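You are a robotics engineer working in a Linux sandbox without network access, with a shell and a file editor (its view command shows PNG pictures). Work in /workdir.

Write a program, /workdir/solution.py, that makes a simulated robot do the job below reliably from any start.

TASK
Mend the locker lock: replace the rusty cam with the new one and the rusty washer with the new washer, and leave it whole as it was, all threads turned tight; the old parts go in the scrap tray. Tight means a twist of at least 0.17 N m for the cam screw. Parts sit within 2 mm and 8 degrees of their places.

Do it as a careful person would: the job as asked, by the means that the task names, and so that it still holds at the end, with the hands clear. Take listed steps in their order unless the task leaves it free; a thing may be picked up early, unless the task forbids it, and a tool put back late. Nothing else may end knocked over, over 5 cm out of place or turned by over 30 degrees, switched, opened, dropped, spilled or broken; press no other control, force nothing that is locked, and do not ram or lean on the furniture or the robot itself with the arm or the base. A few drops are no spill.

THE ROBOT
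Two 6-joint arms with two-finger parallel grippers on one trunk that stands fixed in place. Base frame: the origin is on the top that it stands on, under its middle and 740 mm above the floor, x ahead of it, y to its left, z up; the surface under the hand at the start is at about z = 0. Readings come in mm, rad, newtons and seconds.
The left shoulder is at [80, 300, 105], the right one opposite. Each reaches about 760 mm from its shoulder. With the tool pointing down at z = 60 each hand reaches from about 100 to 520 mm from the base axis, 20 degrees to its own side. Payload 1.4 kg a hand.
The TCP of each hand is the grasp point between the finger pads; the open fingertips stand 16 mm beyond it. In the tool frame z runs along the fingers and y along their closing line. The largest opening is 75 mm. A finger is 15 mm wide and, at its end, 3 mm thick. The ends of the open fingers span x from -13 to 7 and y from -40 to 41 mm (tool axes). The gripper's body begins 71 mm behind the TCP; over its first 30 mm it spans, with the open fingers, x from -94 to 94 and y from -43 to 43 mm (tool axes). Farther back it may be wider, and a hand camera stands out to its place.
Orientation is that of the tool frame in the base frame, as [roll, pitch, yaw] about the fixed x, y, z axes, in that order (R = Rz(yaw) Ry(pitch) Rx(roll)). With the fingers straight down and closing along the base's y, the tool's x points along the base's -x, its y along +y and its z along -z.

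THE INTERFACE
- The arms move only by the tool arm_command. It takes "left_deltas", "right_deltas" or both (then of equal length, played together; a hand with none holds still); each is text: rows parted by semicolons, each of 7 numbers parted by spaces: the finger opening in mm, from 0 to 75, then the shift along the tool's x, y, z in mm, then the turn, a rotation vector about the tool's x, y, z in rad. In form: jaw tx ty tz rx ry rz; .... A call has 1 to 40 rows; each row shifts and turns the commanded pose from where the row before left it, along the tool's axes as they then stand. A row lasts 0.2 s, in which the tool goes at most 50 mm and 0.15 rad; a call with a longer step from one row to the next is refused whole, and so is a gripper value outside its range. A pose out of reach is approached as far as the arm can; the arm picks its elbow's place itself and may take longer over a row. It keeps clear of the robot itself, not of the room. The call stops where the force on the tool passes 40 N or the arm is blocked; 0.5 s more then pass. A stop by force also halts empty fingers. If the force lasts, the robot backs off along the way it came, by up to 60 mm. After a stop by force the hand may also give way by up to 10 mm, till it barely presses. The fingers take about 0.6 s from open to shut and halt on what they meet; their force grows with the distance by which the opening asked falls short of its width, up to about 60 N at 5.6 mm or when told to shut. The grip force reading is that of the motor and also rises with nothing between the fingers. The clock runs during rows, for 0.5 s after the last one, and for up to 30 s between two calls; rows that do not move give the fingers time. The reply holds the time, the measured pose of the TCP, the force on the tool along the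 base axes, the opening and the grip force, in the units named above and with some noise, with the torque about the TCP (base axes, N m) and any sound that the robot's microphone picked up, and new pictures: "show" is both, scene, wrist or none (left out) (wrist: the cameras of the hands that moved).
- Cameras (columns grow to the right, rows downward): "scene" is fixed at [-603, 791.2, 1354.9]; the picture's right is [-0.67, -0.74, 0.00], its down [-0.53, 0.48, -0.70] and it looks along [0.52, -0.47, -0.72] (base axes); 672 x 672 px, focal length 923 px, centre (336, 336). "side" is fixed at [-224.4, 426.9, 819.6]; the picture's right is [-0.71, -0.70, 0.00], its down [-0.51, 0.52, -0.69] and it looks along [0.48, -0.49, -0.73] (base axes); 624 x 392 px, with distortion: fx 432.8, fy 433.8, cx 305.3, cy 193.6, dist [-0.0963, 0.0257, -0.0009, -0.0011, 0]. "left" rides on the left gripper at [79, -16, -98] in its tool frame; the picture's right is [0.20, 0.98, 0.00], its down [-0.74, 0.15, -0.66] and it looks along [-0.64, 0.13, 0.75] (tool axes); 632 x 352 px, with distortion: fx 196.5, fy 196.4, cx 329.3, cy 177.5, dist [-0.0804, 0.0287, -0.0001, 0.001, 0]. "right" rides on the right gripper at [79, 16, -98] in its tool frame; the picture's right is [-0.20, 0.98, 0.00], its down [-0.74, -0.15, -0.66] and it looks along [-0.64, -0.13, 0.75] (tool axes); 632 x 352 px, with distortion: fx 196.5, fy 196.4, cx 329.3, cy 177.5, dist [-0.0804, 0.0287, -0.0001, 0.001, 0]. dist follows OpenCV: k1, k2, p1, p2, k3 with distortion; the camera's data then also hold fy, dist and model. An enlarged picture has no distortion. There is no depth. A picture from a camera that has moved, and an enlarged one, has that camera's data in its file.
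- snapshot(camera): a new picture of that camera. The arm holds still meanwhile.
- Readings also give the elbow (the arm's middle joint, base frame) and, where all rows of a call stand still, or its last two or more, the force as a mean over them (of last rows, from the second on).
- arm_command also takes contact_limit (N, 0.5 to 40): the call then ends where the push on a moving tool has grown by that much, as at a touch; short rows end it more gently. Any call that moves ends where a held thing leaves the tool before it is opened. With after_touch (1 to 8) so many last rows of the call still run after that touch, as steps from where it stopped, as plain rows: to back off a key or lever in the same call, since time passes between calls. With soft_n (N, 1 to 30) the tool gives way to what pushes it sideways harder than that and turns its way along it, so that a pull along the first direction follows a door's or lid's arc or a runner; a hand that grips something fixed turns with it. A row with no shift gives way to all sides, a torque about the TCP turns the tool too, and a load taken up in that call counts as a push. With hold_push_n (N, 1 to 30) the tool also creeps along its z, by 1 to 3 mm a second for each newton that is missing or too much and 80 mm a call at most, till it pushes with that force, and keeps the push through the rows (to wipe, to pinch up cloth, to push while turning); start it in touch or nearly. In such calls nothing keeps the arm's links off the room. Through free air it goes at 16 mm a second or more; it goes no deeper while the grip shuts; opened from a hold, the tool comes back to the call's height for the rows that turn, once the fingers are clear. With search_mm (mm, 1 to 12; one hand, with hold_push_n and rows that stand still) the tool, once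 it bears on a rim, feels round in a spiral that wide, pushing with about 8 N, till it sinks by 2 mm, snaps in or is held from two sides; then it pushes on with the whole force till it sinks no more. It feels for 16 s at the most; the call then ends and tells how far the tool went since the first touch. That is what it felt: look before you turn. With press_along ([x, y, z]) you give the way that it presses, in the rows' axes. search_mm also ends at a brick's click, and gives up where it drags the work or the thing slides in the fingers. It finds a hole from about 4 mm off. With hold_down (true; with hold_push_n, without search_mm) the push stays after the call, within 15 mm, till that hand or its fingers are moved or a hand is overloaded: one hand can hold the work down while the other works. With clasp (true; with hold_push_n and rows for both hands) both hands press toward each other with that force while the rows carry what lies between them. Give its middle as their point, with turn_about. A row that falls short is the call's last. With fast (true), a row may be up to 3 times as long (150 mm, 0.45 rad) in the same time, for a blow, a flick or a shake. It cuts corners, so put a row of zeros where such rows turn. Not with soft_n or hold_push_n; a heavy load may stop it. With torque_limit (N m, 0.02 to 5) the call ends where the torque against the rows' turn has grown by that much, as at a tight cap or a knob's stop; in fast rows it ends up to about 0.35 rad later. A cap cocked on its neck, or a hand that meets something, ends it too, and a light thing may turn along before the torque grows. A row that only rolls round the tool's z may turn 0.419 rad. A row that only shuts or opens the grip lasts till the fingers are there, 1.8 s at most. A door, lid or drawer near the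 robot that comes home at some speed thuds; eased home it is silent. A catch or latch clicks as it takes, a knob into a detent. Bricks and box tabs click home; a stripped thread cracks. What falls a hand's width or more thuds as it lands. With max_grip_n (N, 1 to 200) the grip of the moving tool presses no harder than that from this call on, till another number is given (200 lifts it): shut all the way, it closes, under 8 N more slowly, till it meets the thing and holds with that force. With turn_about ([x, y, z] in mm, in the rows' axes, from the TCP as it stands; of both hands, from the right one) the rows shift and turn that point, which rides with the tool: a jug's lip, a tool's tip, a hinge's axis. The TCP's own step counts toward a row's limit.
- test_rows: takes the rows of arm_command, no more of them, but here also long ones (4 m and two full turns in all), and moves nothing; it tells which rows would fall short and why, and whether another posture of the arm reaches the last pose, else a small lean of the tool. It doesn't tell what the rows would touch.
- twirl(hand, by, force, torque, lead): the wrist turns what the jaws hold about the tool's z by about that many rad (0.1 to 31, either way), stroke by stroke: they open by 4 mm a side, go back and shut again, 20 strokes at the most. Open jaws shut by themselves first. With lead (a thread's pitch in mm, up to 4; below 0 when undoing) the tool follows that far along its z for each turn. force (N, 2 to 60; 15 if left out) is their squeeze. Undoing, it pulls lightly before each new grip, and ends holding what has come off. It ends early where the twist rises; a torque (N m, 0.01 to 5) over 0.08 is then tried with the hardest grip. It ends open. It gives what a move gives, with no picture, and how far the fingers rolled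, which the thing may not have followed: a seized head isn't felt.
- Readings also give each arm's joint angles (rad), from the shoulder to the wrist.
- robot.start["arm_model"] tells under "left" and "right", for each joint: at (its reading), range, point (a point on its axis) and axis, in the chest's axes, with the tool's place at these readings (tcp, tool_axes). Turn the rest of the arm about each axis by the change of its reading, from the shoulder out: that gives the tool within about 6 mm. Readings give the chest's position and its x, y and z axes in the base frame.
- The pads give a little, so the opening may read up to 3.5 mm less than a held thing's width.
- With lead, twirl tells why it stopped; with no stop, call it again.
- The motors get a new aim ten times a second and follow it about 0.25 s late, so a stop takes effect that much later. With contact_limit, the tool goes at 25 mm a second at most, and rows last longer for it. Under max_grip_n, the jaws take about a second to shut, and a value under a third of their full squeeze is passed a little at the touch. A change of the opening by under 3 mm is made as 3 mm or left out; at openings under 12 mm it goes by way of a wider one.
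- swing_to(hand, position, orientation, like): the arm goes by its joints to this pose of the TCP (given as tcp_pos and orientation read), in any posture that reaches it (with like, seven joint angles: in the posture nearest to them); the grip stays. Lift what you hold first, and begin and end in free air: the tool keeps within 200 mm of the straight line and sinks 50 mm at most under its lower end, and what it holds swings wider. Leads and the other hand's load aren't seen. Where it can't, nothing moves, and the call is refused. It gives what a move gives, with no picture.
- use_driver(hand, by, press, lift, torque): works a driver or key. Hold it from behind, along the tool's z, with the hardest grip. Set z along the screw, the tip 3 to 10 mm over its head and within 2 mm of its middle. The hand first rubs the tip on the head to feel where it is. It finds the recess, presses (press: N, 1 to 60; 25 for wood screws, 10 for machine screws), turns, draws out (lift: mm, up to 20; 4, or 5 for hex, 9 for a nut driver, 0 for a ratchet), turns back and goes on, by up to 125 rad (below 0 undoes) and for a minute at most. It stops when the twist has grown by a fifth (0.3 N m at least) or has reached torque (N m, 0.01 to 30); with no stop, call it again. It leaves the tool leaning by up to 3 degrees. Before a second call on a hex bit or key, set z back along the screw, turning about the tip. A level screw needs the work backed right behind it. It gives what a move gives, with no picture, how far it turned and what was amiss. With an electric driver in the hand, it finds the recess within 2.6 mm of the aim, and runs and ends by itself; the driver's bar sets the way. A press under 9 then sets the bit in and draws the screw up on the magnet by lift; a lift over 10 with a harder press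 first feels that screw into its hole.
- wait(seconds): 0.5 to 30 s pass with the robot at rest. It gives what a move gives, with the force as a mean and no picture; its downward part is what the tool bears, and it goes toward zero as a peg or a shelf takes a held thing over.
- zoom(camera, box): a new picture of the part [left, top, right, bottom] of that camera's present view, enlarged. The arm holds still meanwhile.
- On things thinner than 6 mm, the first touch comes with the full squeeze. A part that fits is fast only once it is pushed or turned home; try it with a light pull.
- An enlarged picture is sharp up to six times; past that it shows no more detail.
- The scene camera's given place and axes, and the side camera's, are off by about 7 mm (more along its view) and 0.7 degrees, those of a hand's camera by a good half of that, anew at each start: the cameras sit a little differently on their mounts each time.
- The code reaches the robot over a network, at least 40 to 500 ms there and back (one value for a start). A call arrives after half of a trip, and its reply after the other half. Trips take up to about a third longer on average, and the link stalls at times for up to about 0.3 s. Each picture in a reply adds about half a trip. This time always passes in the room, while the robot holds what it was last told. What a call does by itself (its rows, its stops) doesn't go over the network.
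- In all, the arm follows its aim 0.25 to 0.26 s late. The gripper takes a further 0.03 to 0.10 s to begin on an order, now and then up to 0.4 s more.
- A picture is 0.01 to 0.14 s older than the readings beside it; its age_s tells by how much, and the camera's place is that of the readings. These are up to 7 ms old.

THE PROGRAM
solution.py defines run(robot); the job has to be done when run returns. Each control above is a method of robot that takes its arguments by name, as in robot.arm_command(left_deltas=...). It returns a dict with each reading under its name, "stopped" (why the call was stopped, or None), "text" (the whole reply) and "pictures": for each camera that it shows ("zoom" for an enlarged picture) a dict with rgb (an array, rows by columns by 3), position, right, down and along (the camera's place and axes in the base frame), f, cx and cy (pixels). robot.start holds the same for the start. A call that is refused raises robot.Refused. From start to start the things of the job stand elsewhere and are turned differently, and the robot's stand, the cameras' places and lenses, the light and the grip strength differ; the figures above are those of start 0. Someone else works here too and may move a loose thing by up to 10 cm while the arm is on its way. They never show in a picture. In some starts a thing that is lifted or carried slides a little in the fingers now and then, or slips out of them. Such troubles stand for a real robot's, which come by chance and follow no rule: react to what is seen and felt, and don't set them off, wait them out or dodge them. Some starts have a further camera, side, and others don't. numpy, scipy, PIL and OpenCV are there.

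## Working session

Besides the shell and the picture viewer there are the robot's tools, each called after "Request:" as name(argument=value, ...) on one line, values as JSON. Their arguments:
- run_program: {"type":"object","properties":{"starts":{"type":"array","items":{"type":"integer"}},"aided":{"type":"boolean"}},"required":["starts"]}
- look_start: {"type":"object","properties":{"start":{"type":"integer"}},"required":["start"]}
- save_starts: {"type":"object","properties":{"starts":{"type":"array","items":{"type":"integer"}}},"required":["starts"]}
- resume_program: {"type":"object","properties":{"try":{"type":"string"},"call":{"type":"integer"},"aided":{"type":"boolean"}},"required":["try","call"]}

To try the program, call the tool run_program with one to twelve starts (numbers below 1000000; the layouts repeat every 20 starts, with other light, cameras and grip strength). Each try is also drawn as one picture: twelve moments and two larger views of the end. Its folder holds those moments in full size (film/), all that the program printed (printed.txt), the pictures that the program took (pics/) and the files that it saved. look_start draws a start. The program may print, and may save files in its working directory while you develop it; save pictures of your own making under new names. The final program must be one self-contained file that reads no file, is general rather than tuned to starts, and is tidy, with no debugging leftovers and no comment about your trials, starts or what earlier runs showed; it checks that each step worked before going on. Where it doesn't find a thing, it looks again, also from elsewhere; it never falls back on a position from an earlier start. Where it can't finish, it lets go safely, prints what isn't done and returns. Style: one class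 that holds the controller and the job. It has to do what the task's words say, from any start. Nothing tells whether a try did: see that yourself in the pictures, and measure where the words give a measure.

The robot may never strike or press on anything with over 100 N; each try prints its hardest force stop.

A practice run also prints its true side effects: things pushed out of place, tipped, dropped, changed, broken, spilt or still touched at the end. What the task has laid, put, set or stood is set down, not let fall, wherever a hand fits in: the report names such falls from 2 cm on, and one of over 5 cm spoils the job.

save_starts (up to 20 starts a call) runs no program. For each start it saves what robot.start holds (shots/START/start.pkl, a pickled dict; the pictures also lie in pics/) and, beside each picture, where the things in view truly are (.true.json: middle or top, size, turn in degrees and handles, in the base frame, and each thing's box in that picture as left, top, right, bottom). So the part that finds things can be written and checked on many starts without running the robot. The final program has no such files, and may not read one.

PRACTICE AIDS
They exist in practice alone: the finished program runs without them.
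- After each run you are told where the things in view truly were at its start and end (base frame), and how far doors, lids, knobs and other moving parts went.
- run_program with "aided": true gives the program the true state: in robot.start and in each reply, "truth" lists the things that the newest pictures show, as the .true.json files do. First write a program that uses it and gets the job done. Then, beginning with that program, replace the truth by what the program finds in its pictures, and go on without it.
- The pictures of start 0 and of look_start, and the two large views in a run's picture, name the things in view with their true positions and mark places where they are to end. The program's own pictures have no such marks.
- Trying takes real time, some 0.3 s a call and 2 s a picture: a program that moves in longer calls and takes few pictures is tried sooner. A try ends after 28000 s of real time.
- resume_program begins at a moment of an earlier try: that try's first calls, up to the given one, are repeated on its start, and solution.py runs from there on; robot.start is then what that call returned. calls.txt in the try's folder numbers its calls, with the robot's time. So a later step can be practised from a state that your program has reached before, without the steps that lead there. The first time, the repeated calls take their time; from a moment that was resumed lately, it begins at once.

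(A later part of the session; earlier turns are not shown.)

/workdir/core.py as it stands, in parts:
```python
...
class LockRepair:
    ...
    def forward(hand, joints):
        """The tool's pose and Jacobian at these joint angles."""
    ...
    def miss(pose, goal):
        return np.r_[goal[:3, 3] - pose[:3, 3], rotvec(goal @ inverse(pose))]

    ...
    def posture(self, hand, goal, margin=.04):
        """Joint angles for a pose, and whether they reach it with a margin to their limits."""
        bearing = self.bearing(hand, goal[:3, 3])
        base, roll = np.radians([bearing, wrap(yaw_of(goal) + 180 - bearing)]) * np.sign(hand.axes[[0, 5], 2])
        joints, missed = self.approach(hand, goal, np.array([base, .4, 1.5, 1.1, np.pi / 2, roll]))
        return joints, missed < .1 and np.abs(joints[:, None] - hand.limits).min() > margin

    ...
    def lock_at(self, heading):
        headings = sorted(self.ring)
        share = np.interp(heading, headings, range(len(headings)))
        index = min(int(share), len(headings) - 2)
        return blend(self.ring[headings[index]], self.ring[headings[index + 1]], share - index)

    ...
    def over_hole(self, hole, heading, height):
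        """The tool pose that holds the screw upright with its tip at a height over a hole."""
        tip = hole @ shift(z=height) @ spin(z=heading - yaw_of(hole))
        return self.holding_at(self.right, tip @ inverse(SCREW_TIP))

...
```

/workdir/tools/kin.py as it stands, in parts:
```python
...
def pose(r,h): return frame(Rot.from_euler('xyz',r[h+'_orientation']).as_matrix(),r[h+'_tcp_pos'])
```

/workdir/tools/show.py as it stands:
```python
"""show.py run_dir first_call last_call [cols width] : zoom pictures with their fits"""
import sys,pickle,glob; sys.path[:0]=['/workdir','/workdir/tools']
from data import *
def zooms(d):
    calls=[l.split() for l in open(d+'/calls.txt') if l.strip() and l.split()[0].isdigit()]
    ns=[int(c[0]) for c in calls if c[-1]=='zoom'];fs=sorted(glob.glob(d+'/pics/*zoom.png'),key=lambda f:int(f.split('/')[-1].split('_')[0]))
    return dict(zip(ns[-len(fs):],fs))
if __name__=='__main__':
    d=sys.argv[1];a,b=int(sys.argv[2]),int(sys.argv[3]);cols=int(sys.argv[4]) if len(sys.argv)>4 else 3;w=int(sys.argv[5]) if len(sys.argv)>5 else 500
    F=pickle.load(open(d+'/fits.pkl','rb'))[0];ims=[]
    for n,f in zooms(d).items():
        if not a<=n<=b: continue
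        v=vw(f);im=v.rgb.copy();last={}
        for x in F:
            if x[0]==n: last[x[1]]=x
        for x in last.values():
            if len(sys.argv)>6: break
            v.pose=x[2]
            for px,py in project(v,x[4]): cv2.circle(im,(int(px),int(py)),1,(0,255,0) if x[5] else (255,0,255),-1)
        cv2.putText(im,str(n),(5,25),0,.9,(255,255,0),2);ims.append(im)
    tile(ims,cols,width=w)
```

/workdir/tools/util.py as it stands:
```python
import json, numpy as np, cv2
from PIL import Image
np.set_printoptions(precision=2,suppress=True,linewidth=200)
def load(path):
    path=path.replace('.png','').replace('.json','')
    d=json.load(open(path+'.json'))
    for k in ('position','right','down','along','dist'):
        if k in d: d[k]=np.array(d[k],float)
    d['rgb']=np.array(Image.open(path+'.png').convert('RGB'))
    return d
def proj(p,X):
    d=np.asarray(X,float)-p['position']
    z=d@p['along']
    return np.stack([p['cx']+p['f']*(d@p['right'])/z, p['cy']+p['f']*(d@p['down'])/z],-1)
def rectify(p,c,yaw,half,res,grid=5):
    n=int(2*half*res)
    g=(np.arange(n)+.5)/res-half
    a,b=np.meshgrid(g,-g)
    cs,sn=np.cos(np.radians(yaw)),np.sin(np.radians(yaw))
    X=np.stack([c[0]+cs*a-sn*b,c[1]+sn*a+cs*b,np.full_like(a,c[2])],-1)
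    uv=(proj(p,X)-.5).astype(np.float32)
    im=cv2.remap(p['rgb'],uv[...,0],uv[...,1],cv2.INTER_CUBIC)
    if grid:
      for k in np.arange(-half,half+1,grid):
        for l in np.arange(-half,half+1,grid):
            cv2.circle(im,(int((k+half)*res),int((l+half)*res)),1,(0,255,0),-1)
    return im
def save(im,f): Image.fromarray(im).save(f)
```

Request:
run_program(starts=[47,53,40,42,56,43,45,58])

```text
start 47: the program ran to its end; ended at 1000 s after 669 calls; force stops 0; side effects: none; picture: runs/048_start47/film.png
truly, at the start (base frame, mm): new washer middle [89.0, -18.0, 6.0], turned 128.0 degrees; new cam middle [141.0, 71.0, 18.0], turned -99.0 degrees; cam screw middle [300.0, -90.0, 57.0], turned -90.0 degrees; rusty cam middle [300.0, -79.0, 58.0], turned -90.0 degrees; rusty washer middle [300.0, -90.0, 55.0], turned -90.0 degrees; scrap tray top [304.0, 294.0, 4.0], turned -64.0 degrees; red scrap tray middle [304.0, 294.0, 15.0], turned -64.0 degrees; leaflet middle [575.0, -173.0, 133.0], turned -84.0 degrees; cross screwdriver middle [349.0, 16.0, 15.0], turned -98.0 degrees; spares board middle [160.0, 33.0, 10.0], turned -99.0 degrees
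truly, at the end (base frame, mm): new washer middle [75.0, -21.0, 2.0], turned 121.0 degrees; new cam middle [139.0, 63.0, 18.0], turned -104.0 degrees; cam screw middle [185.0, 15.0, 18.0], turned -15.0 degrees; rusty cam middle [276.0, 317.0, 6.0], turned -3.0 degrees; rusty washer middle [313.0, 274.0, 6.0], turned -11.0 degrees; scrap tray top [304.0, 293.0, 4.0], turned -64.0 degrees; red scrap tray middle [304.0, 293.0, 15.0], turned -64.0 degrees; leaflet middle [575.0, -173.0, 133.0], turned -84.0 degrees; cross screwdriver middle [349.0, 16.0, 15.0], turned -98.0 degrees; spares board middle [154.0, 24.0, 10.0], turned -104.0 degrees
Stopped, as the new washer can't be picked up. Not done: fit the new washer; fit the new cam; put the screw back and tighten it; check the lock.

start 53: the program ran to its end; ended at 598 s after 445 calls; force stops 0; side effects: none; picture: runs/048_start53/film.png
truly, at the start (base frame, mm): new washer middle [170.0, -255.0, 2.0], turned 65.0 degrees; new cam middle [184.0, -113.0, 18.0], turned -127.0 degrees; cam screw middle [300.0, -190.0, 57.0], turned -90.0 degrees; rusty cam middle [300.0, -179.0, 58.0], turned -90.0 degrees; rusty washer middle [300.0, -190.0, 55.0], turned -90.0 degrees; scrap tray top [174.0, 87.0, 4.0], turned -71.0 degrees; leaflet middle [569.0, -174.0, 133.0], turned -89.0 degrees; spares board middle [183.0, -156.0, 10.0], turned -127.0 degrees; cross screwdriver middle [323.0, -44.0, 15.0], turned -86.0 degrees; red scrap tray middle [174.0, 87.0, 15.0], turned -71.0 degrees
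truly, at the end (base frame, mm): new washer middle [300.0, -190.0, 56.0], turned 95.0 degrees; new cam middle [299.0, -180.0, 59.0], turned -87.0 degrees; cam screw middle [211.0, -175.0, 18.0], turned 89.0 degrees; rusty cam middle [186.0, 72.0, 6.0], turned -132.0 degrees; rusty washer middle [161.0, 109.0, 6.0], turned -15.0 degrees; scrap tray top [171.0, 88.0, 4.0], turned -71.0 degrees; leaflet middle [569.0, -174.0, 133.0], turned -89.0 degrees; spares board middle [183.0, -156.0, 10.0], turned -127.0 degrees; red scrap tray middle [171.0, 88.0, 15.0], turned -71.0 degrees; cross screwdriver middle [323.0, -44.0, 15.0], turned -86.0 degrees
Stopped, as the screw can't be taken from the block. Not done: put the screw back and tighten it; check the lock.

start 40: the program ran to its end; ended at 1109 s after 577 calls; force stops 0; side effects: none; picture: runs/048_start40/film.png
truly, at the start (base frame, mm): new washer middle [183.0, 151.0, 2.0], turned -78.0 degrees; new cam middle [188.0, 63.0, 18.0], turned -114.0 degrees; cam screw middle [300.0, -90.0, 57.0], turned -90.0 degrees; rusty cam middle [300.0, -79.0, 58.0], turned -90.0 degrees; rusty washer middle [300.0, -90.0, 55.0], turned -90.0 degrees; scrap tray top [270.0, 260.0, 4.0], turned -98.0 degrees; red scrap tray middle [270.0, 260.0, 15.0], turned -98.0 degrees; leaflet middle [602.0, -145.0, 133.0], turned -87.0 degrees; cross screwdriver middle [338.0, 6.0, 15.0], turned -78.0 degrees; spares board middle [197.0, 21.0, 10.0], turned -114.0 degrees
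truly, at the end (base frame, mm): new washer middle [300.0, -90.0, 55.0], turned -90.0 degrees; new cam middle [300.0, -80.0, 58.0], turned -90.0 degrees; cam screw middle [300.0, -90.0, 57.0], turned 71.0 degrees; rusty cam middle [261.0, 288.0, 6.0], turned -3.0 degrees; scrap tray top [274.0, 261.0, 4.0], turned -98.0 degrees; red scrap tray middle [274.0, 261.0, 15.0], turned -98.0 degrees; leaflet middle [602.0, -145.0, 133.0], turned -87.0 degrees; cross screwdriver middle [338.0, 6.0, 15.0], turned -78.0 degrees; spares board middle [197.0, 21.0, 10.0], turned -114.0 degrees
Done: the lock is mended and the old parts are in the tray.

start 42: the program ran to its end; ended at 885 s after 605 calls; force stops 0; side effects: none; picture: runs/048_start42/film.png
truly, at the start (base frame, mm): new washer middle [187.0, 15.0, 2.0], turned 136.0 degrees; new cam middle [258.0, -76.0, 18.0], turned -104.0 degrees; cam screw middle [300.0, -190.0, 57.0], turned -90.0 degrees; rusty cam middle [300.0, -179.0, 58.0], turned -90.0 degrees; rusty washer middle [300.0, -190.0, 55.0], turned -90.0 degrees; scrap tray top [248.0, 168.0, 4.0], turned -59.0 degrees; leaflet middle [579.0, -312.0, 133.0], turned -76.0 degrees; red scrap tray middle [248.0, 168.0, 15.0], turned -59.0 degrees; cross screwdriver middle [385.0, -96.0, 15.0], turned -86.0 degrees; spares board middle [274.0, -116.0, 10.0], turned -104.0 degrees
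truly, at the end (base frame, mm): new washer middle [300.0, -190.0, 55.0], turned 91.0 degrees; new cam middle [301.0, -180.0, 58.0], turned -94.0 degrees; cam screw middle [300.0, -190.0, 57.0], turned 14.0 degrees; rusty cam middle [242.0, 148.0, 6.0], turned -108.0 degrees; rusty washer middle [233.0, 183.0, 6.0], turned -62.0 degrees; scrap tray top [244.0, 169.0, 4.0], turned -60.0 degrees; leaflet middle [579.0, -312.0, 133.0], turned -76.0 degrees; red scrap tray middle [244.0, 169.0, 15.0], turned -60.0 degrees; spares board middle [272.0, -116.0, 10.0], turned -103.0 degrees; cross screwdriver middle [385.0, -96.0, 15.0], turned -86.0 degrees
Done: the lock is mended and the old parts are in the tray.

start 56: the program ran to its end; ended at 481 s after 258 calls; force stops 0; side effects: none; picture: runs/048_start56/film.png
truly, at the start (base frame, mm): new washer middle [129.0, 21.0, 2.0], turned 78.0 degrees; new cam middle [169.0, -2.0, 18.0], turned -108.0 degrees; cam screw middle [300.0, -190.0, 57.0], turned -90.0 degrees; rusty cam middle [300.0, -179.0, 58.0], turned -90.0 degrees; rusty washer middle [300.0, -190.0, 55.0], turned -90.0 degrees; scrap tray top [235.0, 169.0, 4.0], turned -108.0 degrees; leaflet middle [578.0, -400.0, 133.0], turned -81.0 degrees; red scrap tray middle [235.0, 169.0, 15.0], turned -108.0 degrees; cross screwdriver middle [397.0, 5.0, 15.0], turned -59.0 degrees; spares board middle [182.0, -42.0, 10.0], turned -108.0 degrees
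truly, at the end (base frame, mm): new washer middle [129.0, 21.0, 2.0], turned 78.0 degrees; new cam middle [169.0, -1.0, 18.0], turned -108.0 degrees; cam screw middle [212.0, -50.0, 18.0], turned -24.0 degrees; rusty cam middle [304.0, -178.0, 59.0], turned -87.0 degrees; rusty washer middle [300.0, -190.0, 56.0], turned -90.0 degrees; scrap tray top [235.0, 169.0, 4.0], turned -108.0 degrees; leaflet middle [578.0, -400.0, 133.0], turned -81.0 degrees; red scrap tray middle [235.0, 169.0, 15.0], turned -108.0 degrees; cross screwdriver middle [397.0, 5.0, 15.0], turned -59.0 degrees; spares board middle [182.0, -42.0, 10.0], turned -108.0 degrees
Stopped, as the rusty cam can't be picked up. Not done: scrap the rusty cam; scrap the rusty washer; fit the new washer; fit the new cam; put the screw back and tighten it; check the lock.

start 43: the program ran to its end; ended at 682 s after 437 calls; force stops 0; side effects: none; picture: runs/048_start43/film.png
truly, at the start (base frame, mm): new washer middle [187.0, 101.0, 2.0], turned -68.0 degrees; new cam middle [268.0, 174.0, 18.0], turned -98.0 degrees; cam screw middle [300.0, -40.0, 57.0], turned -90.0 degrees; rusty cam middle [300.0, -29.0, 58.0], turned -90.0 degrees; rusty washer middle [300.0, -40.0, 55.0], turned -90.0 degrees; scrap tray top [301.0, 326.0, 4.0], turned -69.0 degrees; red scrap tray middle [301.0, 326.0, 15.0], turned -69.0 degrees; leaflet middle [574.0, -256.0, 133.0], turned -97.0 degrees; spares board middle [288.0, 137.0, 10.0], turned -98.0 degrees; cross screwdriver middle [383.0, 75.0, 15.0], turned -89.0 degrees
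truly, at the end (base frame, mm): new washer middle [300.0, -40.0, 56.0], turned -88.0 degrees; new cam middle [299.0, -30.0, 59.0], turned -87.0 degrees; cam screw middle [300.0, -40.0, 63.0], turned -139.0 degrees; rusty cam middle [273.0, 331.0, 6.0], turned 15.0 degrees; rusty washer middle [319.0, 333.0, 6.0], turned 7.0 degrees; scrap tray top [303.0, 328.0, 4.0], turned -67.0 degrees; red scrap tray middle [303.0, 328.0, 15.0], turned -67.0 degrees; leaflet middle [574.0, -256.0, 133.0], turned -97.0 degrees; spares board middle [287.0, 137.0, 10.0], turned -98.0 degrees; cross screwdriver middle [383.0, 75.0, 15.0], turned -89.0 degrees
Stopped, as the screw's head can't be gripped. Not done: put the screw back and tighten it; check the lock.

start 45: the program ran to its end; ended at 894 s after 431 calls; force stops 0; side effects: none; picture: runs/048_start45/film.png
truly, at the start (base frame, mm): new washer middle [218.0, 0.0, 10.0], turned 21.0 degrees; new cam middle [175.0, -29.0, 18.0], turned -62.0 degrees; cam screw middle [300.0, -190.0, 57.0], turned -90.0 degrees; rusty cam middle [300.0, -179.0, 58.0], turned -90.0 degrees; rusty washer middle [300.0, -190.0, 55.0], turned -90.0 degrees; scrap tray top [235.0, 135.0, 4.0], turned -110.0 degrees; leaflet middle [578.0, -308.0, 133.0], turned -103.0 degrees; red scrap tray middle [235.0, 135.0, 15.0], turned -110.0 degrees; cross screwdriver middle [371.0, -60.0, 15.0], turned -81.0 degrees; spares board middle [213.0, -48.0, 10.0], turned -62.0 degrees
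truly, at the end (base frame, mm): new washer middle [300.0, -190.0, 55.0], turned -91.0 degrees; new cam middle [300.0, -180.0, 58.0], turned -91.0 degrees; cam screw middle [300.0, -190.0, 57.0], turned -10.0 degrees; rusty cam middle [228.0, 122.0, 6.0], turned -112.0 degrees; rusty washer middle [231.0, 135.0, 9.0], turned -22.0 degrees; scrap tray top [232.0, 135.0, 4.0], turned -110.0 degrees; leaflet middle [578.0, -308.0, 133.0], turned -103.0 degrees; red scrap tray middle [232.0, 135.0, 15.0], turned -110.0 degrees; cross screwdriver middle [371.0, -60.0, 15.0], turned -81.0 degrees; spares board middle [213.0, -49.0, 10.0], turned -61.0 degrees
Done: the lock is mended and the old parts are in the tray.

start 58: the program ran to its end; ended at 1219 s after 828 calls; force stops 0; side effects: none; picture: runs/048_start58/film.png
truly, at the start (base frame, mm): new washer middle [174.0, -43.0, 10.0], turned 72.0 degrees; new cam middle [195.0, 55.0, 18.0], turned -121.0 degrees; rusty cam middle [300.0, -129.0, 58.0], turned -90.0 degrees; rusty washer middle [300.0, -140.0, 55.0], turned -90.0 degrees; scrap tray top [355.0, 243.0, 4.0], turned -67.0 degrees; red scrap tray middle [355.0, 243.0, 15.0], turned -67.0 degrees; leaflet middle [587.0, -223.0, 133.0], turned -93.0 degrees; cross screwdriver middle [415.0, -31.0, 15.0], turned -86.0 degrees; spares board middle [199.0, 12.0, 10.0], turned -121.0 degrees
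truly, at the end (base frame, mm): new washer middle [300.0, -140.0, 55.0], turned -1.0 degrees; new cam middle [300.0, -130.0, 58.0], turned -91.0 degrees; cam screw middle [300.0, -140.0, 57.0], turned 54.0 degrees; rusty cam middle [332.0, 267.0, 6.0], turned -8.0 degrees; rusty washer middle [362.0, 219.0, 6.0], turned -76.0 degrees; scrap tray top [355.0, 242.0, 4.0], turned -67.0 degrees; red scrap tray middle [355.0, 242.0, 15.0], turned -67.0 degrees; leaflet middle [587.0, -223.0, 133.0], turned -93.0 degrees; cross screwdriver middle [415.0, -31.0, 15.0], turned -86.0 degrees; spares board middle [195.0, 6.0, 10.0], turned -124.0 degrees
Done: the lock is mended and the old parts are in the tray.
```

```bash
cd /workdir; awk '$1>=150' runs/048_start56/log.txt | cut -c1-140 | head -90
```

```text
151   trim True 4 [ 2.4 -0.7 -8.6] -> [ 0.92 -0.8   0.29] [-1.2 -0.4  0.2]
155 let_go ['left', 38] ->  w 38.0 9.0 t 318.1
155 pick ['.', 'rusty cam'] -> False w 38.0 9.0 t 318.1
157   fit ? NO 0.49 0.64 [ 291.98 -183.99   68.3 ] yaw 97.5 [8.9 9.4]
157   fit ? NO 0.55 0.64 [ 292.32 -185.     66.64] yaw 97.5 [ 8.4 14. ]
159   fit CAM NO 0.27 0.74 [ 306.83 -272.49  -11.08] yaw 156.1 [-2.8  4.7]
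159   fit CAM NO 0.30 0.59 [ 299.54 -243.55   18.7 ] yaw 100.1 [ 1.6 28.6]
160   fit CAM NO 0.47 0.72 [ 294.47 -190.29   55.96] yaw 99.0 [8.1 2.4]
160   fit CAM NO 0.34 0.71 [ 297.07 -222.33   36.22] yaw 99.4 [ 5.  28.1]
172   fit ? NO 0.53 0.68 [ 303.43 -192.45   60.24] yaw 94.5 [ 5.5 12.9]
172   fit ? NO 0.46 0.67 [ 306.29 -192.44   53.44] yaw 96.5 [2.9 8.5]
175   fit CAM OK 0.91 0.69 [ 308.5  -191.64   65.06] yaw 94.7 [ 4.3 12.9]
175 survey ['.', 'left'] ->  w 38.0 9.0 t 355.8
175 find ['left', 'rusty cam'] ->  w 38.0 9.0 t 355.8
175   plan left rusty cam (15,) cost 29.2 h180 l25 open 38
175   plan right rusty cam (15,) cost 5.4 h0 l15 open 38
177   fit BOARD OK 0.86 0.53 [184.01 -46.71   7.29] yaw 73.3 [-0.   0.9]
179   fit LOOSE_SCREW OK 0.66 0.34 [213.21 -57.57  48.44] yaw 40.4 [0.6 1.2]
179   fit BLOCK OK 0.86 0.73 [215.24 -55.29  22.49] yaw 73.3 [-0.3  0.8]
181   fit LOOSE_SCREW OK 0.63 0.33 [214.33 -56.42  40.05] yaw 40.5 [-0.   1.5]
181   fit BLOCK OK 0.84 0.62 [215.57 -54.91  22.09] yaw 73.3 [-0.2  0.8]
184   trim True 3 [ 1.2  1.8 -5. ] -> [ 0.14 -0.45  1.13] [ 0.6 -0.2  0.3]
185   fit BLOCK OK 0.82 0.54 [215.57 -54.73  21.8 ] yaw 73.3 [-0.2  0.9]
185   tip [-0.3  0.2  2. ]
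186 STOP stopped in row 3 (right hand): the held thing left the tool; the commanded pose is now the measured one
187   trim True 2 [ 0.3 -0.1 -1.5] -> [-0.44 -1.98 -1.43] [0.4 0.  0.2]
188   fit BLOCK OK 0.67 0.58 [214.96 -54.73  22.05] yaw 73.3 [-0.3  1. ]
188   tip [1.5 0.6 1.4]
189   trim True 1 [-0.7 -1.5 -1.5] -> [-0.94 -1.66 -1.59] [ 0.3 -0.2  0.1]
190   fit BLOCK OK 0.68 0.58 [214.73 -54.98  22.03] yaw 73.3 [-0.3  1. ]
190   tip [1.4 0.6 1.3]
191   trim True 1 [-0.7 -1.4 -1.5] -> [-1.04 -1.43 -1.14] [ 0.6 -0.2  0. ]
192   fit BLOCK OK 0.69 0.56 [214.52 -54.85  22.35] yaw 73.3 [-0.2  1. ]
192   tip [1.1 0.5 0.5]
193   fit BLOCK OK 0.70 0.56 [214.55 -54.73  22.14] yaw 73.4 [-0.2  1. ]
193   tip [1.1 0.5 0.8]
194   trim True 1 [-0.2 -1.5  0.5] -> [-0.35 -0.71  0.  ] [ 0.7 -0.3 -0.5]
195   fit BLOCK OK 0.73 0.52 [214.57 -54.53  22.07] yaw 73.4 [-0.3  1. ]
195   tip [-0.2 -0.2  1.1]
196   trim True 1 [ 0.3 -0.3 -1.5] -> [-0.62 -0.33 -0.78] [ 0.7 -0.4 -0.8]
197   fit BLOCK OK 0.79 0.46 [214.77 -54.5   22.21] yaw 73.4 [-0.3  0.9]
197   tip [-0.3 -0.6  0.2]
198   trim True 1 [ 0.1 -0.  -1.5] -> [-0.64 -0.93 -1.55] [ 0.7 -0.4 -0.8]
199   fit BLOCK OK 0.69 0.54 [214.56 -54.59  22.15] yaw 73.4 [-0.3  1. ]
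199   tip [ 0.6 -0.3 -0. ]
200   trim True 1 [-0.4 -0.7 -1.5] -> [-0.29 -0.02 -0.68] [ 0.9 -0.7 -0.8]
201   fit BLOCK OK 0.79 0.47 [214.66 -54.64  22.1 ] yaw 73.4 [-0.3  1. ]
201   tip [-0.4 -0.6 -1.1]
202   trim True 1 [ 0.2  0.1 -1.4] -> [-0.37 -0.3  -0.53] [ 1.  -0.6 -0.8]
203   fit BLOCK OK 0.81 0.46 [214.77 -54.68  22.2 ] yaw 73.4 [-0.2  0.9]
203   tip [-0.2 -0.5 -2. ]
204   trim True 1 [ 0.1 -0.2 -1.4] -> [-0.44 -0.46 -1.09] [ 1.  -0.5 -0.8]
205   fit BLOCK OK 0.81 0.46 [214.93 -54.57  22.01] yaw 73.4 [-0.2  0.9]
205   tip [-0.3 -0.5 -2.1]
206   trim True 1 [ 0.1 -0.1 -1.4] -> [-0.62 -1.29 -1.48] [ 1.  -0.4 -0.9]
207   fit BLOCK OK 0.81 0.45 [214.72 -54.49  22.12] yaw 73.3 [-0.3  1. ]
207   tip [ 0.9 -0.2 -2.4]
207 lower_screw ['.', '.', np.float64(40.5)] -> True w 38.0 0.0 t 391.7
211 let_go ['right', 24] ->  w 38.0 24.0 t 397.3
211 MARK park_screw 397.3
211   plan left rusty cam (15,) cost 29.1 h180 l25 open 38
211   plan right rusty cam (15,) cost 5.4 h0 l15 open 38
213   fit ? NO 0.51 0.65 [ 306.79 -194.73   63.67] yaw 94.2 [ 2.  10.9]
213   fit ? OK 0.56 0.65 [ 306.88 -192.64   62.42] yaw 94.3 [ 4.3 13.3]
213   plan right rusty cam (8,) cost 6.2 h0 l15 open 38
215   fit ? NO 0.52 0.65 [ 305.99 -192.42   62.61] yaw 94.2 [ 4.7 13.6]
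215 pick ['.', 'rusty cam'] -> False w 38.0 38.0 t 408.3
217   fit ? OK 0.55 0.65 [ 304.72 -194.39   63.36] yaw 94.1 [ 5.1 13.9]
217 find ['right', 'rusty cam'] ->  w 38.0 38.0 t 409.8
217   plan left rusty cam (15,) cost 22.6 h270 l30 open 59
217   plan right rusty cam (15,) cost 10.3 h0 l10 open 38
219   fit ? NO 0.52 0.65 [ 306.32 -192.99   63.05] yaw 94.4 [ 4.5 14.1]
219   fit ? NO 0.53 0.65 [ 306.32 -193.02   63.12] yaw 94.4 [ 4.7 14.1]
219 pick ['.', 'rusty cam'] -> False w 38.0 60.0 t 412.6
221   fit ? NO 0.55 0.65 [ 305.57 -193.55   63.28] yaw 94.7 [ 4.3 13.9]
221   fit ? NO 0.55 0.65 [ 305.57 -193.51   63.19] yaw 94.7 [ 4.1 13.8]
223   fit ? NO 0.52 0.65 [ 305.61 -193.46   62.99] yaw 94.6 [ 4.1 13.7]
223   fit ? NO 0.52 0.65 [ 305.61 -193.46   62.99] yaw 94.6 [ 4.1 13.7]
224   fit CAM NO 0.50 0.53 [ 302.9  -165.05    0.07] yaw 91.7 [  2.  -15.9]
224   fit CAM NO 0.51 0.50 [ 302.87 -164.28   -1.82] yaw 91.7 [  0.8 -18.4]
227   fit CAM OK 0.91 0.70 [ 304.62 -191.63   60.23] yaw 94.6 [ 5.3 13.2]
227 survey ['.', 'right'] ->  w 38.0 60.0 t 425.4
227 find ['right', 'rusty cam'] ->  w 38.0 60.0 t 425.4
227   plan left rusty cam (15,) cost 21.5 h270 l30 open 59
227   plan right rusty cam (15,) cost 11.9 h0 l10 open 38
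229   fit ? OK 0.56 0.65 [ 307.61 -193.11   63.11] yaw 94.5 [ 4.  13.8]
229   plan right rusty cam (8,) cost 10.1 h0 l10 open 38
231   fit ? NO 0.52 0.65 [ 306.06 -192.43   63.33] yaw 94.4 [ 4.4 13.4]
231 pick ['.', 'rusty cam'] -> False w 38.0 38.0 t 436.1
233   fit ? NO 0.52 0.65 [ 305.44 -194.64   64.03] yaw 94.5 [ 4.4 13.8]
```

```bash
cd /workdir; tail -52 runs/048_start43/log.txt | cut -c1-140; echo; tail -50 runs/048_start53/log.txt | cut -c1-140
```

```text
343   trim True 1 [ 3.9 -1.8  1. ] -> [3.69 0.13 0.92] [-1.1  9.1 -2.9]
344   fit OPEN_LOCK OK 0.86 0.50 [304.35 -22.92  67.95] yaw 100.1 [-2.9 -0.3]
344   tip [ 3.  -0.7  0.8]
345   trim True 1 [ 4.2 -1.5  1.1] -> [4.18 0.27 1.06] [-1.  11.1 -3.5]
346   fit OPEN_LOCK OK 0.84 0.49 [304.44 -23.29  68.28] yaw 99.9 [-2.9 -0.2]
346   tip [ 2.7 -0.5  1. ]
347   trim True 1 [ 4.5 -1.1  1.2] -> [ 4.97 -0.07  1.01] [-0.9 13.3 -4.4]
348   fit OPEN_LOCK OK 0.83 0.49 [303.93 -22.97  68.63] yaw 99.9 [-3.  0.]
348   tip [ 2.6 -0.4  1.1]
349   trim True 1 [ 4.8 -0.9  1.4] -> [4.65 0.83 1.37] [-0.8 15.5 -5.2]
350   fit OPEN_LOCK OK 0.84 0.48 [303.75 -23.42  69.09] yaw 99.7 [-3.1  0.3]
350   tip [ 2.2 -0.3  1. ]
351   trim True 1 [ 5.  -0.6  1.6] -> [5.14 0.41 1.21] [-0.9 17.3 -6.3]
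352   fit OPEN_LOCK OK 0.85 0.46 [302.95 -22.57  69.65] yaw 99.8 [-3.   0.3]
352   tip [1.6 0.  1.1]
353   trim True 1 [ 4.9 -0.   1.4] -> [2.44 2.38 3.47] [-0.3 19.8 -6.8]
354   fit OPEN_LOCK OK 0.88 0.41 [302.09 -22.44  70.03] yaw 99.7 [-2.8  0.4]
354   tip [-1.4  0.  -0.8]
355   trim True 1 [ 2.7  1.1 -0.1] -> [2.83 2.48 1.57] [-0.2 21.9 -7.4]
356   fit OPEN_LOCK OK 0.87 0.40 [301.74 -22.51  70.24] yaw 99.6 [-2.8  0.5]
356   tip [-1.3  0.  -2.4]
356 lower_screw ['.', '.', np.float64(152.85)] -> True w 57.5 8.9 t 571.2
358   twist -210 {'pull': -9} did -205.7 rise -8.0 w 8.9 0.0 60.0 
363 let_go ['right', 24] ->  w 57.5 23.9 t 586.5
363 MARK start_thread 586.5
365   fit STACK OK 0.84 0.47 [303.17 -23.2   66.17] yaw 100.3 [-2.6 -1.2]
365   fit SCREW OK 0.55 0.56 [302.95 -23.24  71.96] yaw 100.3 [-2.6 -1.2]
365   screw height 5.79 []
377   trim False 12 [-2.2  6.2  6.2] -> [3.44 4.8  0.58] [-7.7 13.7 -2.9]
377 pinch_head ['.', np.float64(152.85)] -> False w 57.5 23.9 t 607.6
379   fit STACK OK 0.84 0.58 [304.97 -24.6   66.19] yaw 98.7 [-2.3 -0.6]
379   fit SCREW OK 0.60 0.61 [304.65 -24.66  72.02] yaw 98.7 [-2.4 -0.6]
379   screw height 5.85 []
391   trim False 12 [ 2.9  3.5 -3.1] -> [3.29 2.77 3.49] [-9.  14.2 -3.6]
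391 pinch_head ['.', np.float64(152.85)] -> False w 57.5 24.0 t 623.8
393   fit STACK OK 0.82 0.58 [304.94 -24.7   66.09] yaw 98.5 [-2.4 -0.6]
393   fit SCREW OK 0.60 0.62 [304.57 -24.83  71.83] yaw 98.5 [-2.4 -0.6]
393   screw height 5.75 []
405   trim False 12 [ 2.5  2.9 -3.5] -> [3.54 2.36 4.36] [-8.1 15.  -3.2]
405 pinch_head ['.', np.float64(152.85)] -> False w 57.5 24.1 t 640.4
407   fit STACK OK 0.83 0.58 [304.96 -24.55  66.23] yaw 97.9 [-2.5 -0.5]
407   fit SCREW OK 0.58 0.62 [304.57 -24.75  71.91] yaw 97.9 [-2.5 -0.5]
407   screw height 5.69 []
419   trim False 12 [ 2.3  2.3 -3.7] -> [3.48 1.19 3.98] [-8.3 15.6 -3.5]
419 pinch_head ['.', np.float64(152.85)] -> False w 57.5 23.9 t 656.8
421   fit STACK OK 0.83 0.59 [304.88 -24.56  66.03] yaw 97.6 [-2.5 -0.6]
421   fit SCREW OK 0.62 0.61 [304.52 -24.68  71.81] yaw 97.6 [-2.5 -0.6]
421   screw height 5.79 []
433   trim False 12 [ 3.1  3.3 -3.2] -> [2.97 0.12 4.01] [-6.9 14.7 -3.5]
433 pinch_head ['.', np.float64(152.85)] -> False w 57.5 23.9 t 672.6
UNFINISHED the screw's head can't be gripped ['go', '<lambda>', 'run', 'put_screw_back', 'f', 'screw_in', 'grip_screw']
437 withdraw [] ->  w 67.5 33.9 t 682.2

377   steer 3 1.6,0.6,3.2 -0.4,0.2,1.6 -0.4,0.1,2.0 z 2.0 []
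382   fit CAM OK 0.80 0.50 [ 300.79 -191.66   57.  ] yaw 94.4 [ 3.3 -1. ]
382   fit BORE OK 0.98 1.00 [ 300.85 -191.61   56.99] yaw 94.4 [ 3.3 -1. ]
382 press_home True [np.float64(-88.7), np.float64(-96.3), np.float64(-80.8), np.float64(-84.9)] [] [-1.8, -1.4, 7.0] t 526.4
385 let_go ['right', 36] ->  w 60.0 36.2 t 530.2
385 seat ['right'] -> True w 60.0 36.2 t 530.2
385 MARK fit_new_new_cam 530.2
388   fit BOARD OK 0.81 0.57 [ 177.04 -156.75    9.28] yaw 54.7 [ 3.3 -1.3]
390   fit BLOCK OK 0.73 0.46 [ 205.18 -175.58   21.36] yaw 54.6 [ 3.4 -1.1]
390   fit SCREW OK 0.52 0.62 [ 206.29 -174.76   21.31] yaw 54.6 [ 3.5 -1.1]
390   screw height 0.0 []
392   fit BLOCK OK 0.73 0.45 [ 205.83 -175.95   21.36] yaw 54.6 [ 3.5 -1. ]
392   fit SCREW OK 0.53 0.61 [ 207.13 -175.29   21.29] yaw 54.6 [ 3.6 -1. ]
392   screw height 0.0 []
404   trim False 12 [ -0.9   0.2 -13.3] -> [ 1.9   0.35 -7.85] [ 1.8 -0.7  0.1]
404 pinch_head ['.', np.float64(-5.53)] -> False w 60.0 24.2 t 553.2
408   fit BOARD OK 0.78 0.69 [ 177.4  -157.8     5.23] yaw 55.1 [ 3.7 -0. ]
410   fit BLOCK OK 0.59 0.46 [ 207.86 -177.02   16.92] yaw 54.6 [ 4.2 -0.7]
410   fit SCREW OK 0.72 0.63 [ 208.87 -176.05   16.83] yaw 54.6 [ 4.2 -0.7]
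410   screw height -0.02 []
412   fit BLOCK NO 0.38 0.43 [ 208.85 -176.71   16.97] yaw 54.7 [ 4.2 -0.6]
413   fit BLOCK NO 0.41 0.44 [ 208.74 -177.02   17.  ] yaw 54.5 [ 4.3 -0.8]
414   fit BLOCK NO 0.42 0.43 [ 208.95 -177.13   17.4 ] yaw 54.7 [ 4.5 -0.2]
414   screw height 0 []
417   fit BOARD OK 0.77 0.69 [ 177.5  -157.89    5.14] yaw 55.0 [ 3.7 -0.1]
419   fit BLOCK OK 0.60 0.46 [ 207.79 -177.21   16.88] yaw 54.5 [ 4.1 -0.6]
419   fit SCREW OK 0.73 0.63 [ 208.78 -176.26   16.79] yaw 54.5 [ 4.1 -0.6]
419   screw height -0.03 []
421   fit BLOCK NO 0.42 0.43 [ 208.43 -176.85   17.03] yaw 54.7 [ 4.2 -0.7]
422   fit BLOCK NO 0.43 0.42 [ 208.69 -177.12   17.3 ] yaw 54.6 [ 4.6 -0.2]
423   fit BLOCK NO 0.46 0.42 [ 208.36 -176.87   16.78] yaw 54.3 [ 4.1 -1.3]
423   screw height 0 []
426   fit BOARD OK 0.77 0.69 [ 177.54 -157.64    5.17] yaw 55.0 [3.7 0. ]
428   fit BLOCK OK 0.59 0.46 [ 207.75 -177.03   16.87] yaw 54.5 [ 4.2 -0.8]
428   fit SCREW OK 0.73 0.63 [ 208.76 -176.06   16.78] yaw 54.5 [ 4.2 -0.7]
428   screw height -0.03 []
430   fit BLOCK NO 0.42 0.42 [ 208.74 -176.59   16.9 ] yaw 54.5 [ 3.8 -1. ]
431   fit BLOCK NO 0.39 0.42 [ 208.35 -176.84   16.39] yaw 54.7 [ 3.9 -1.4]
432   fit BLOCK NO 0.42 0.42 [ 209.02 -177.17   17.3 ] yaw 54.2 [ 4.1 -0.7]
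432   screw height 0 []
435   fit BOARD OK 0.77 0.69 [ 177.7  -157.13    5.21] yaw 55.0 [ 3.6 -0.1]
437   fit BLOCK OK 0.61 0.46 [ 207.74 -177.08   16.77] yaw 54.5 [ 4.1 -0.7]
437   fit SCREW OK 0.73 0.63 [ 208.74 -176.12   16.69] yaw 54.5 [ 4.1 -0.7]
437   screw height -0.03 []
439   fit BLOCK NO 0.39 0.43 [ 208.44 -176.92   16.83] yaw 54.7 [ 4.1 -0.8]
440   fit BLOCK NO 0.40 0.42 [ 208.66 -176.99   17.11] yaw 54.4 [ 4.4 -0.7]
441   fit BLOCK NO 0.41 0.42 [ 208.72 -176.95   17.21] yaw 53.9 [ 3.8 -1.6]
441   screw height 0 []
UNFINISHED the screw can't be taken from the block ['run', 'go', '<lambda>', 'run', 'put_screw_back', 'f', 'unpark_screw']
445 withdraw [] ->  w 70.1 34.3 t 598.1
```

```bash
cd /workdir; awk '$1<=30' runs/048_start43/log.txt | cut -c1-140; awk '$1>=318 && $1<=343' runs/048_start43/log.txt | cut -c1-140; python3 tools/show.py runs/048_start43 326 380 4 320
```

```text
3   fit ? OK 0.84 1.00 [201.23 181.88 141.48] yaw 169.8 [ 0.2 -1.3]
3 calibrate ['left'] ->  w 60.0 75.0 t 4.3
5   fit TRAY OK 0.75 0.51 [305.77 338.66  30.  ] yaw 110.2 [-0. -0.]
6   fit CAM OK 0.94 0.69 [266.81 172.34  18.8 ] yaw 82.1 [ 0.1 -2. ]
7   fit BOARD OK 0.88 0.67 [289.27 145.53   5.17] yaw 81.9 [ 0.  -1.7]
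8   fit STACK OK 0.91 0.58 [301.32 -33.51  51.36] yaw 90.0 [ 0.1 -1.9]
12   fit ? OK 0.86 1.00 [ 210.28 -179.43  134.62] yaw -169.2 [0.2 1.5]
12 calibrate ['right'] ->  w 60.0 60.0 t 16.0
14   fit WASHER NO 0.31 0.72 [163.58  72.59  20.62] yaw 27.7 [-1.1 -2.2]
14   fit WASHER NO 0.33 0.73 [162.31  69.08  24.41] yaw 24.1 [-8.3  6.1]
17   fit WASHER NO 0.30 0.72 [163.25  68.67  24.5 ] yaw 118.1 [-0.9 -1.6]
17   fit WASHER NO 0.29 0.73 [162.97  69.58  23.88] yaw 115.4 [-9.6  7.5]
22   fit WASHER OK 0.90 0.73 [177.1  103.08   1.47] yaw 27.9 [-2.2 -0.2]
22 survey ['.', 'right'] ->  w 60.0 60.0 t 25.5
24   fit STACK OK 0.80 0.64 [306.02 -22.55  63.98] yaw 95.7 [-2.5 -1. ]
26   fit STACK OK 0.88 0.64 [305.9  -23.36  65.13] yaw 95.3 [-2.7 -0.9]
28   fit STACK OK 0.90 0.55 [308.59 -29.36  64.21] yaw 94.6 [-2.7 -0.5]
30   fit STACK OK 0.83 0.63 [307.31 -34.06  62.38] yaw 94.9 [-2.3 -0.2]
318   fit CAM OK 0.87 0.57 [300.6  -39.63  64.43] yaw 94.0 [-0.7 -2.3]
318   fit SPINDLE OK 0.87 0.50 [300.51 -39.72  61.63] yaw 93.1 [-0.8 -1.1]
319   trim True 1 [ 0.1 -0.2 -1.3] -> [-0.37 -0.29 -1.27] [-1.2 -0.1 -1.2]
320   fit CAM OK 0.85 0.57 [300.83 -39.62  64.4 ] yaw 94.1 [-0.6 -2. ]
320   fit SPINDLE OK 0.85 0.43 [300.8  -39.54  61.6 ] yaw 93.6 [-0.8 -1.1]
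321   trim True 1 [ 0.   0.  -1.3] -> [ 0.18  0.05 -1.31] [-0.9 -0.  -0.6]
322   fit CAM OK 0.86 0.57 [300.55 -39.85  64.49] yaw 93.9 [-0.7 -1.6]
322   fit SPINDLE OK 0.82 0.43 [300.57 -39.71  61.69] yaw 93.6 [-0.8 -1.1]
323   trim True 1 [ 0.1  0.1 -1.2] -> [-0.18 -0.15 -1.21] [-0.6 -0.  -0.4]
324   fit CAM OK 0.86 0.57 [300.97 -39.62  64.05] yaw 94.4 [-0.7 -2.3]
324   fit SPINDLE OK 0.80 0.46 [301.08 -39.54  61.25] yaw 93.6 [-0.8 -1.1]
324   steer 11 1.7,1.0,3.4 1.4,0.8,3.4 0.5,0.2,3.8 0.3,0.1,3.5 -0.0,-0.0,3.4 -0.1,-0.1,3.2 -0.2,-0.1,3.2 0.1,0.1,3.0 0.1,-0.0,3.0 0.0,-0.1,3
329   fit CAM OK 0.82 0.58 [300.85 -39.7   60.55] yaw 96.5 [-1.1 -1.4]
329   fit BORE OK 0.82 1.00 [300.96 -39.68  60.55] yaw 96.5 [-1.1 -1.4]
329 press_home True [np.float64(-175.8), np.float64(174.3), np.float64(-169.9), np.float64(-172.9)] [] [-1.3, -0.8, 0.2] t 532.4
332 let_go ['left', 57] ->  w 57.5 9.0 t 536.1
332 seat ['left'] -> True w 57.5 9.0 t 536.1
332 MARK fit_new_new_cam 536.1
336   fit LOOSE_SCREW OK 0.66 0.31 [298.28 -30.49  85.65] yaw 154.0 [-3.2  1.1]
336   fit OPEN_LOCK OK 0.79 0.61 [305.38 -23.46  66.59] yaw 100.5 [-2.5 -0.8]
338   fit LOOSE_SCREW OK 0.68 0.31 [298.46 -29.78  76.47] yaw 154.0 [-3.5  0.2]
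338   fit OPEN_LOCK OK 0.79 0.57 [304.98 -23.31  66.37] yaw 100.4 [-2.5 -0.4]
341   trim True 3 [5.8 6.5 2.9] -> [ 2.4  -1.34  1.39] [-1.2  7.5 -2.5]
342   fit OPEN_LOCK OK 0.86 0.51 [304.41 -22.86  67.67] yaw 100.2 [-2.9 -0.4]
342   tip [ 3.2 -0.9  0.7]
343   trim True 1 [ 3.9 -1.8  1. ] -> [3.69 0.13 0.92] [-1.1  9.1 -2.9]
```

View /workdir/pics/a.png

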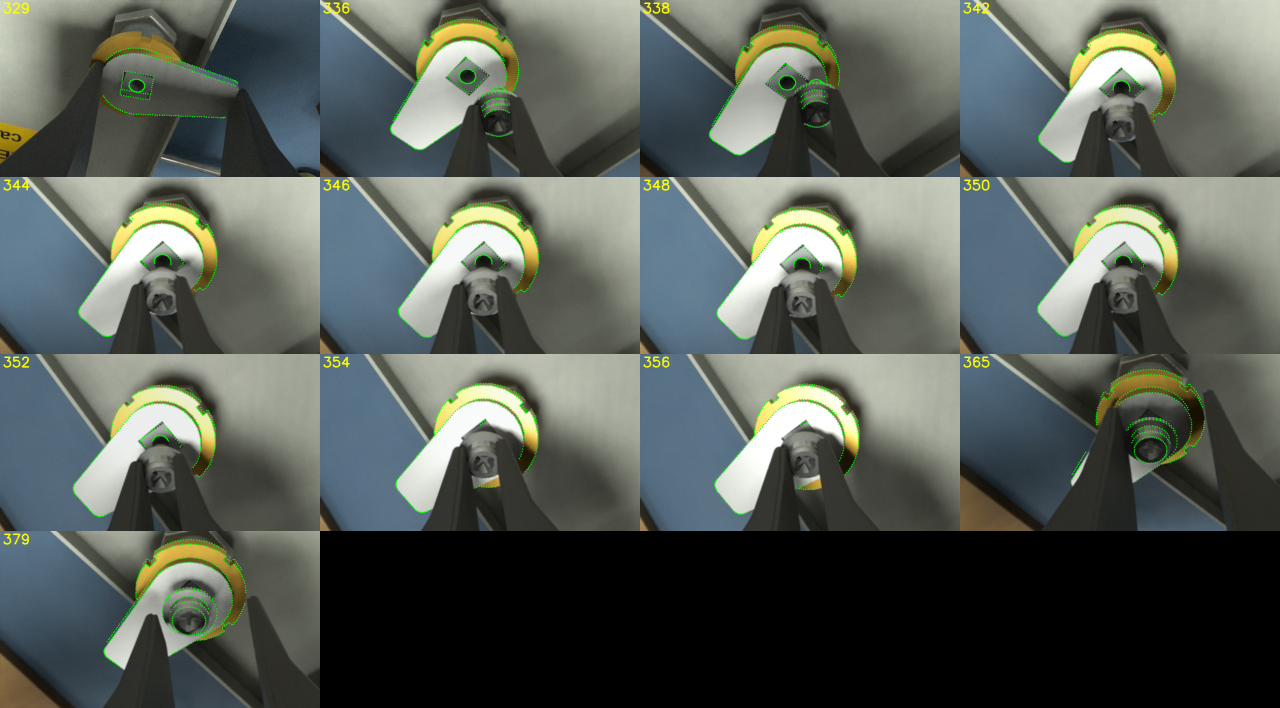

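```bash
cd /workdir; python3 - <<'E'
import sys; sys.path[:0]=['/workdir','/workdir/tools']
from data import *
np.set_printoptions(precision=3,suppress=True,linewidth=200)
d=pickle.load(open('runs/048_start43/fit_new_new_cam.pkl','rb'));J=LockRepair.__new__(LockRepair);J.__dict__.update(d)
h=J.right;print(h.limits.T);print('left',J.left.pose[:3,3])
for k,v in J.ring.items(): print(k,v[:3,3],np.degrees(v[:2,2]))
hd=max(J.ring)
for z in (40,20,9,3):
    g=J.over_hole(J.lock_at(hd),hd,z);q,ok=J.posture(h,g);print(z,q,ok,J.miss(J.forward(h,q)[0],g))
N=pickle.load(open('runs/048_start43/fits.pkl','rb'))[1]
for n in N[-75:-55]: print(n[0],n[1]*1e3,n[2]*1e3,n[4])
E
sed -n '330,345p' runs/048_start43/calls.txt
```

```text
[[-2.568 -1.521  0.05  -1.521  0.05  -2.044]
 [ 3.004  2.044  3.039  1.521  3.092  2.044]]
left [301.7 -30.2 103.3]
152.84819008454966 [305.897 -23.357  65.131] [-2.718 -0.938]
100.34819008454966 [308.588 -29.358  64.211] [-2.67  -0.538]
47.84819008454965 [307.311 -34.063  62.378] [-2.297 -0.226]
-4.65180991545035 [302.518 -35.197  61.682] [-2.026 -0.433]
-57.15180991545035 [299.481 -32.359  62.055] [-2.306 -0.406]
40 [ 0.986  0.298  1.458  1.346  1.601 -1.682] True [ 0.  0.  0. -0.  0. -0.]
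20 [ 0.984  0.3    1.535  1.267  1.601 -1.684] True [-0.  0. -0. -0.  0. -0.]
9 [ 0.983  0.303  1.574  1.225  1.601 -1.685] True [-0.  0. -0.  0.  0. -0.]
3 [ 0.983  0.306  1.594  1.202  1.601 -1.685] True [-0.  0. -0.  0.  0. -0.]
left [0.    2.559 0.    0.    0.921 1.656] [ 0.824 -0.887  1.327 -0.943  0.822  0.822] False
left [0.    2.506 0.    0.    1.452 2.85 ] [ 1.113  0.822 -0.726  0.692  2.802  3.274] False
left [ 0.     2.664  0.     0.    -0.626  2.576] [-1.427  1.216 -1.749  2.022 -1.619  3.596] False
left [0.    2.638 0.    0.    0.    0.695] [ 1.326 -1.848  3.179 -2.346  1.646  1.325] False
left [0.    2.623 0.    0.    0.    0.   ] [-0.506  0.203  0.067 -0.318 -0.003 -0.508] False
right [ -2.9     0.     -9.733 -18.421   2.083 -17.733] [ 13.163 -15.219  30.357 -49.042  43.097  -9.282] True
right [  2.497  -3.308  -6.803  -7.152 -10.445  12.494] [ 26.448 -25.286  33.418 -37.373   5.574  11.651] True
right [-10.738   0.     -4.038  -6.47    8.32   13.51 ] [  8.455 -12.685  25.288 -34.284  31.695  15.588] True
right [-4.455  0.     0.     0.     8.448  4.938] [ 15.87  -16.064  29.63  -27.057  32.84    5.04 ] False
right [-4.207  0.     0.     0.     7.573  1.685] [ 16.713 -16.807  31.744 -30.28   32.669   2.621] False
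right [-3.923  0.     0.     0.     6.899 -1.613] [ 18.958 -16.061  31.346 -29.331  36.49   -1.302] False
right [-3.813  0.     0.     0.     6.468 -3.891] [ 17.457 -14.127  32.031 -30.521  37.826  -0.648] False
right [-3.384  0.     0.     0.     5.689 -4.849] [ 16.835 -14.311  29.795 -28.344  33.005  -6.323] False
right [-2.702  0.685  0.    -2.142  3.374  2.398] [ 13.112  -4.195  32.097 -36.537  43.229  -1.343] False
right [ 0.     2.038  0.     0.    -7.938  2.094] [ 16.688  -8.962  30.874 -32.372  31.592   1.567] False
right [ 10.079 -11.018 -10.714   1.747  -7.991  -9.854] [ 29.137 -37.122  29.279  -8.527   5.206 -24.211] True
right [-11.604   0.     -3.404 -25.322  -4.581  -9.897] [  2.958 -24.117  34.35  -35.984   6.628  -1.579] True
right [-12.04    0.     -3.346 -24.306  -6.055 -10.922] [  1.542 -20.935  29.452 -30.4     3.643  -5.771] True
right [-12.345   0.     -3.289 -23.983  -7.099  -9.178] [  1.85  -18.826  27.045 -29.318   4.456  -6.67 ] True
right [-12.484   0.     -3.37  -22.516  -8.027  -5.356] [ -0.233  -6.505  36.295 -48.942   3.325  -7.654] True
330 533.3 s arm_command
331 534.3 s arm_command
332 536.1 s arm_command
333 541.3 s arm_command
334 547.5 s arm_command
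335 551.7 s arm_command
336 551.7 s zoom
337 556.7 s arm_command
338 556.8 s zoom
339 558.8 s arm_command
340 560.0 s arm_command
341 561.1 s arm_command
342 561.2 s zoom
343 562.7 s arm_command
344 562.7 s zoom
345 564.1 s arm_command
```

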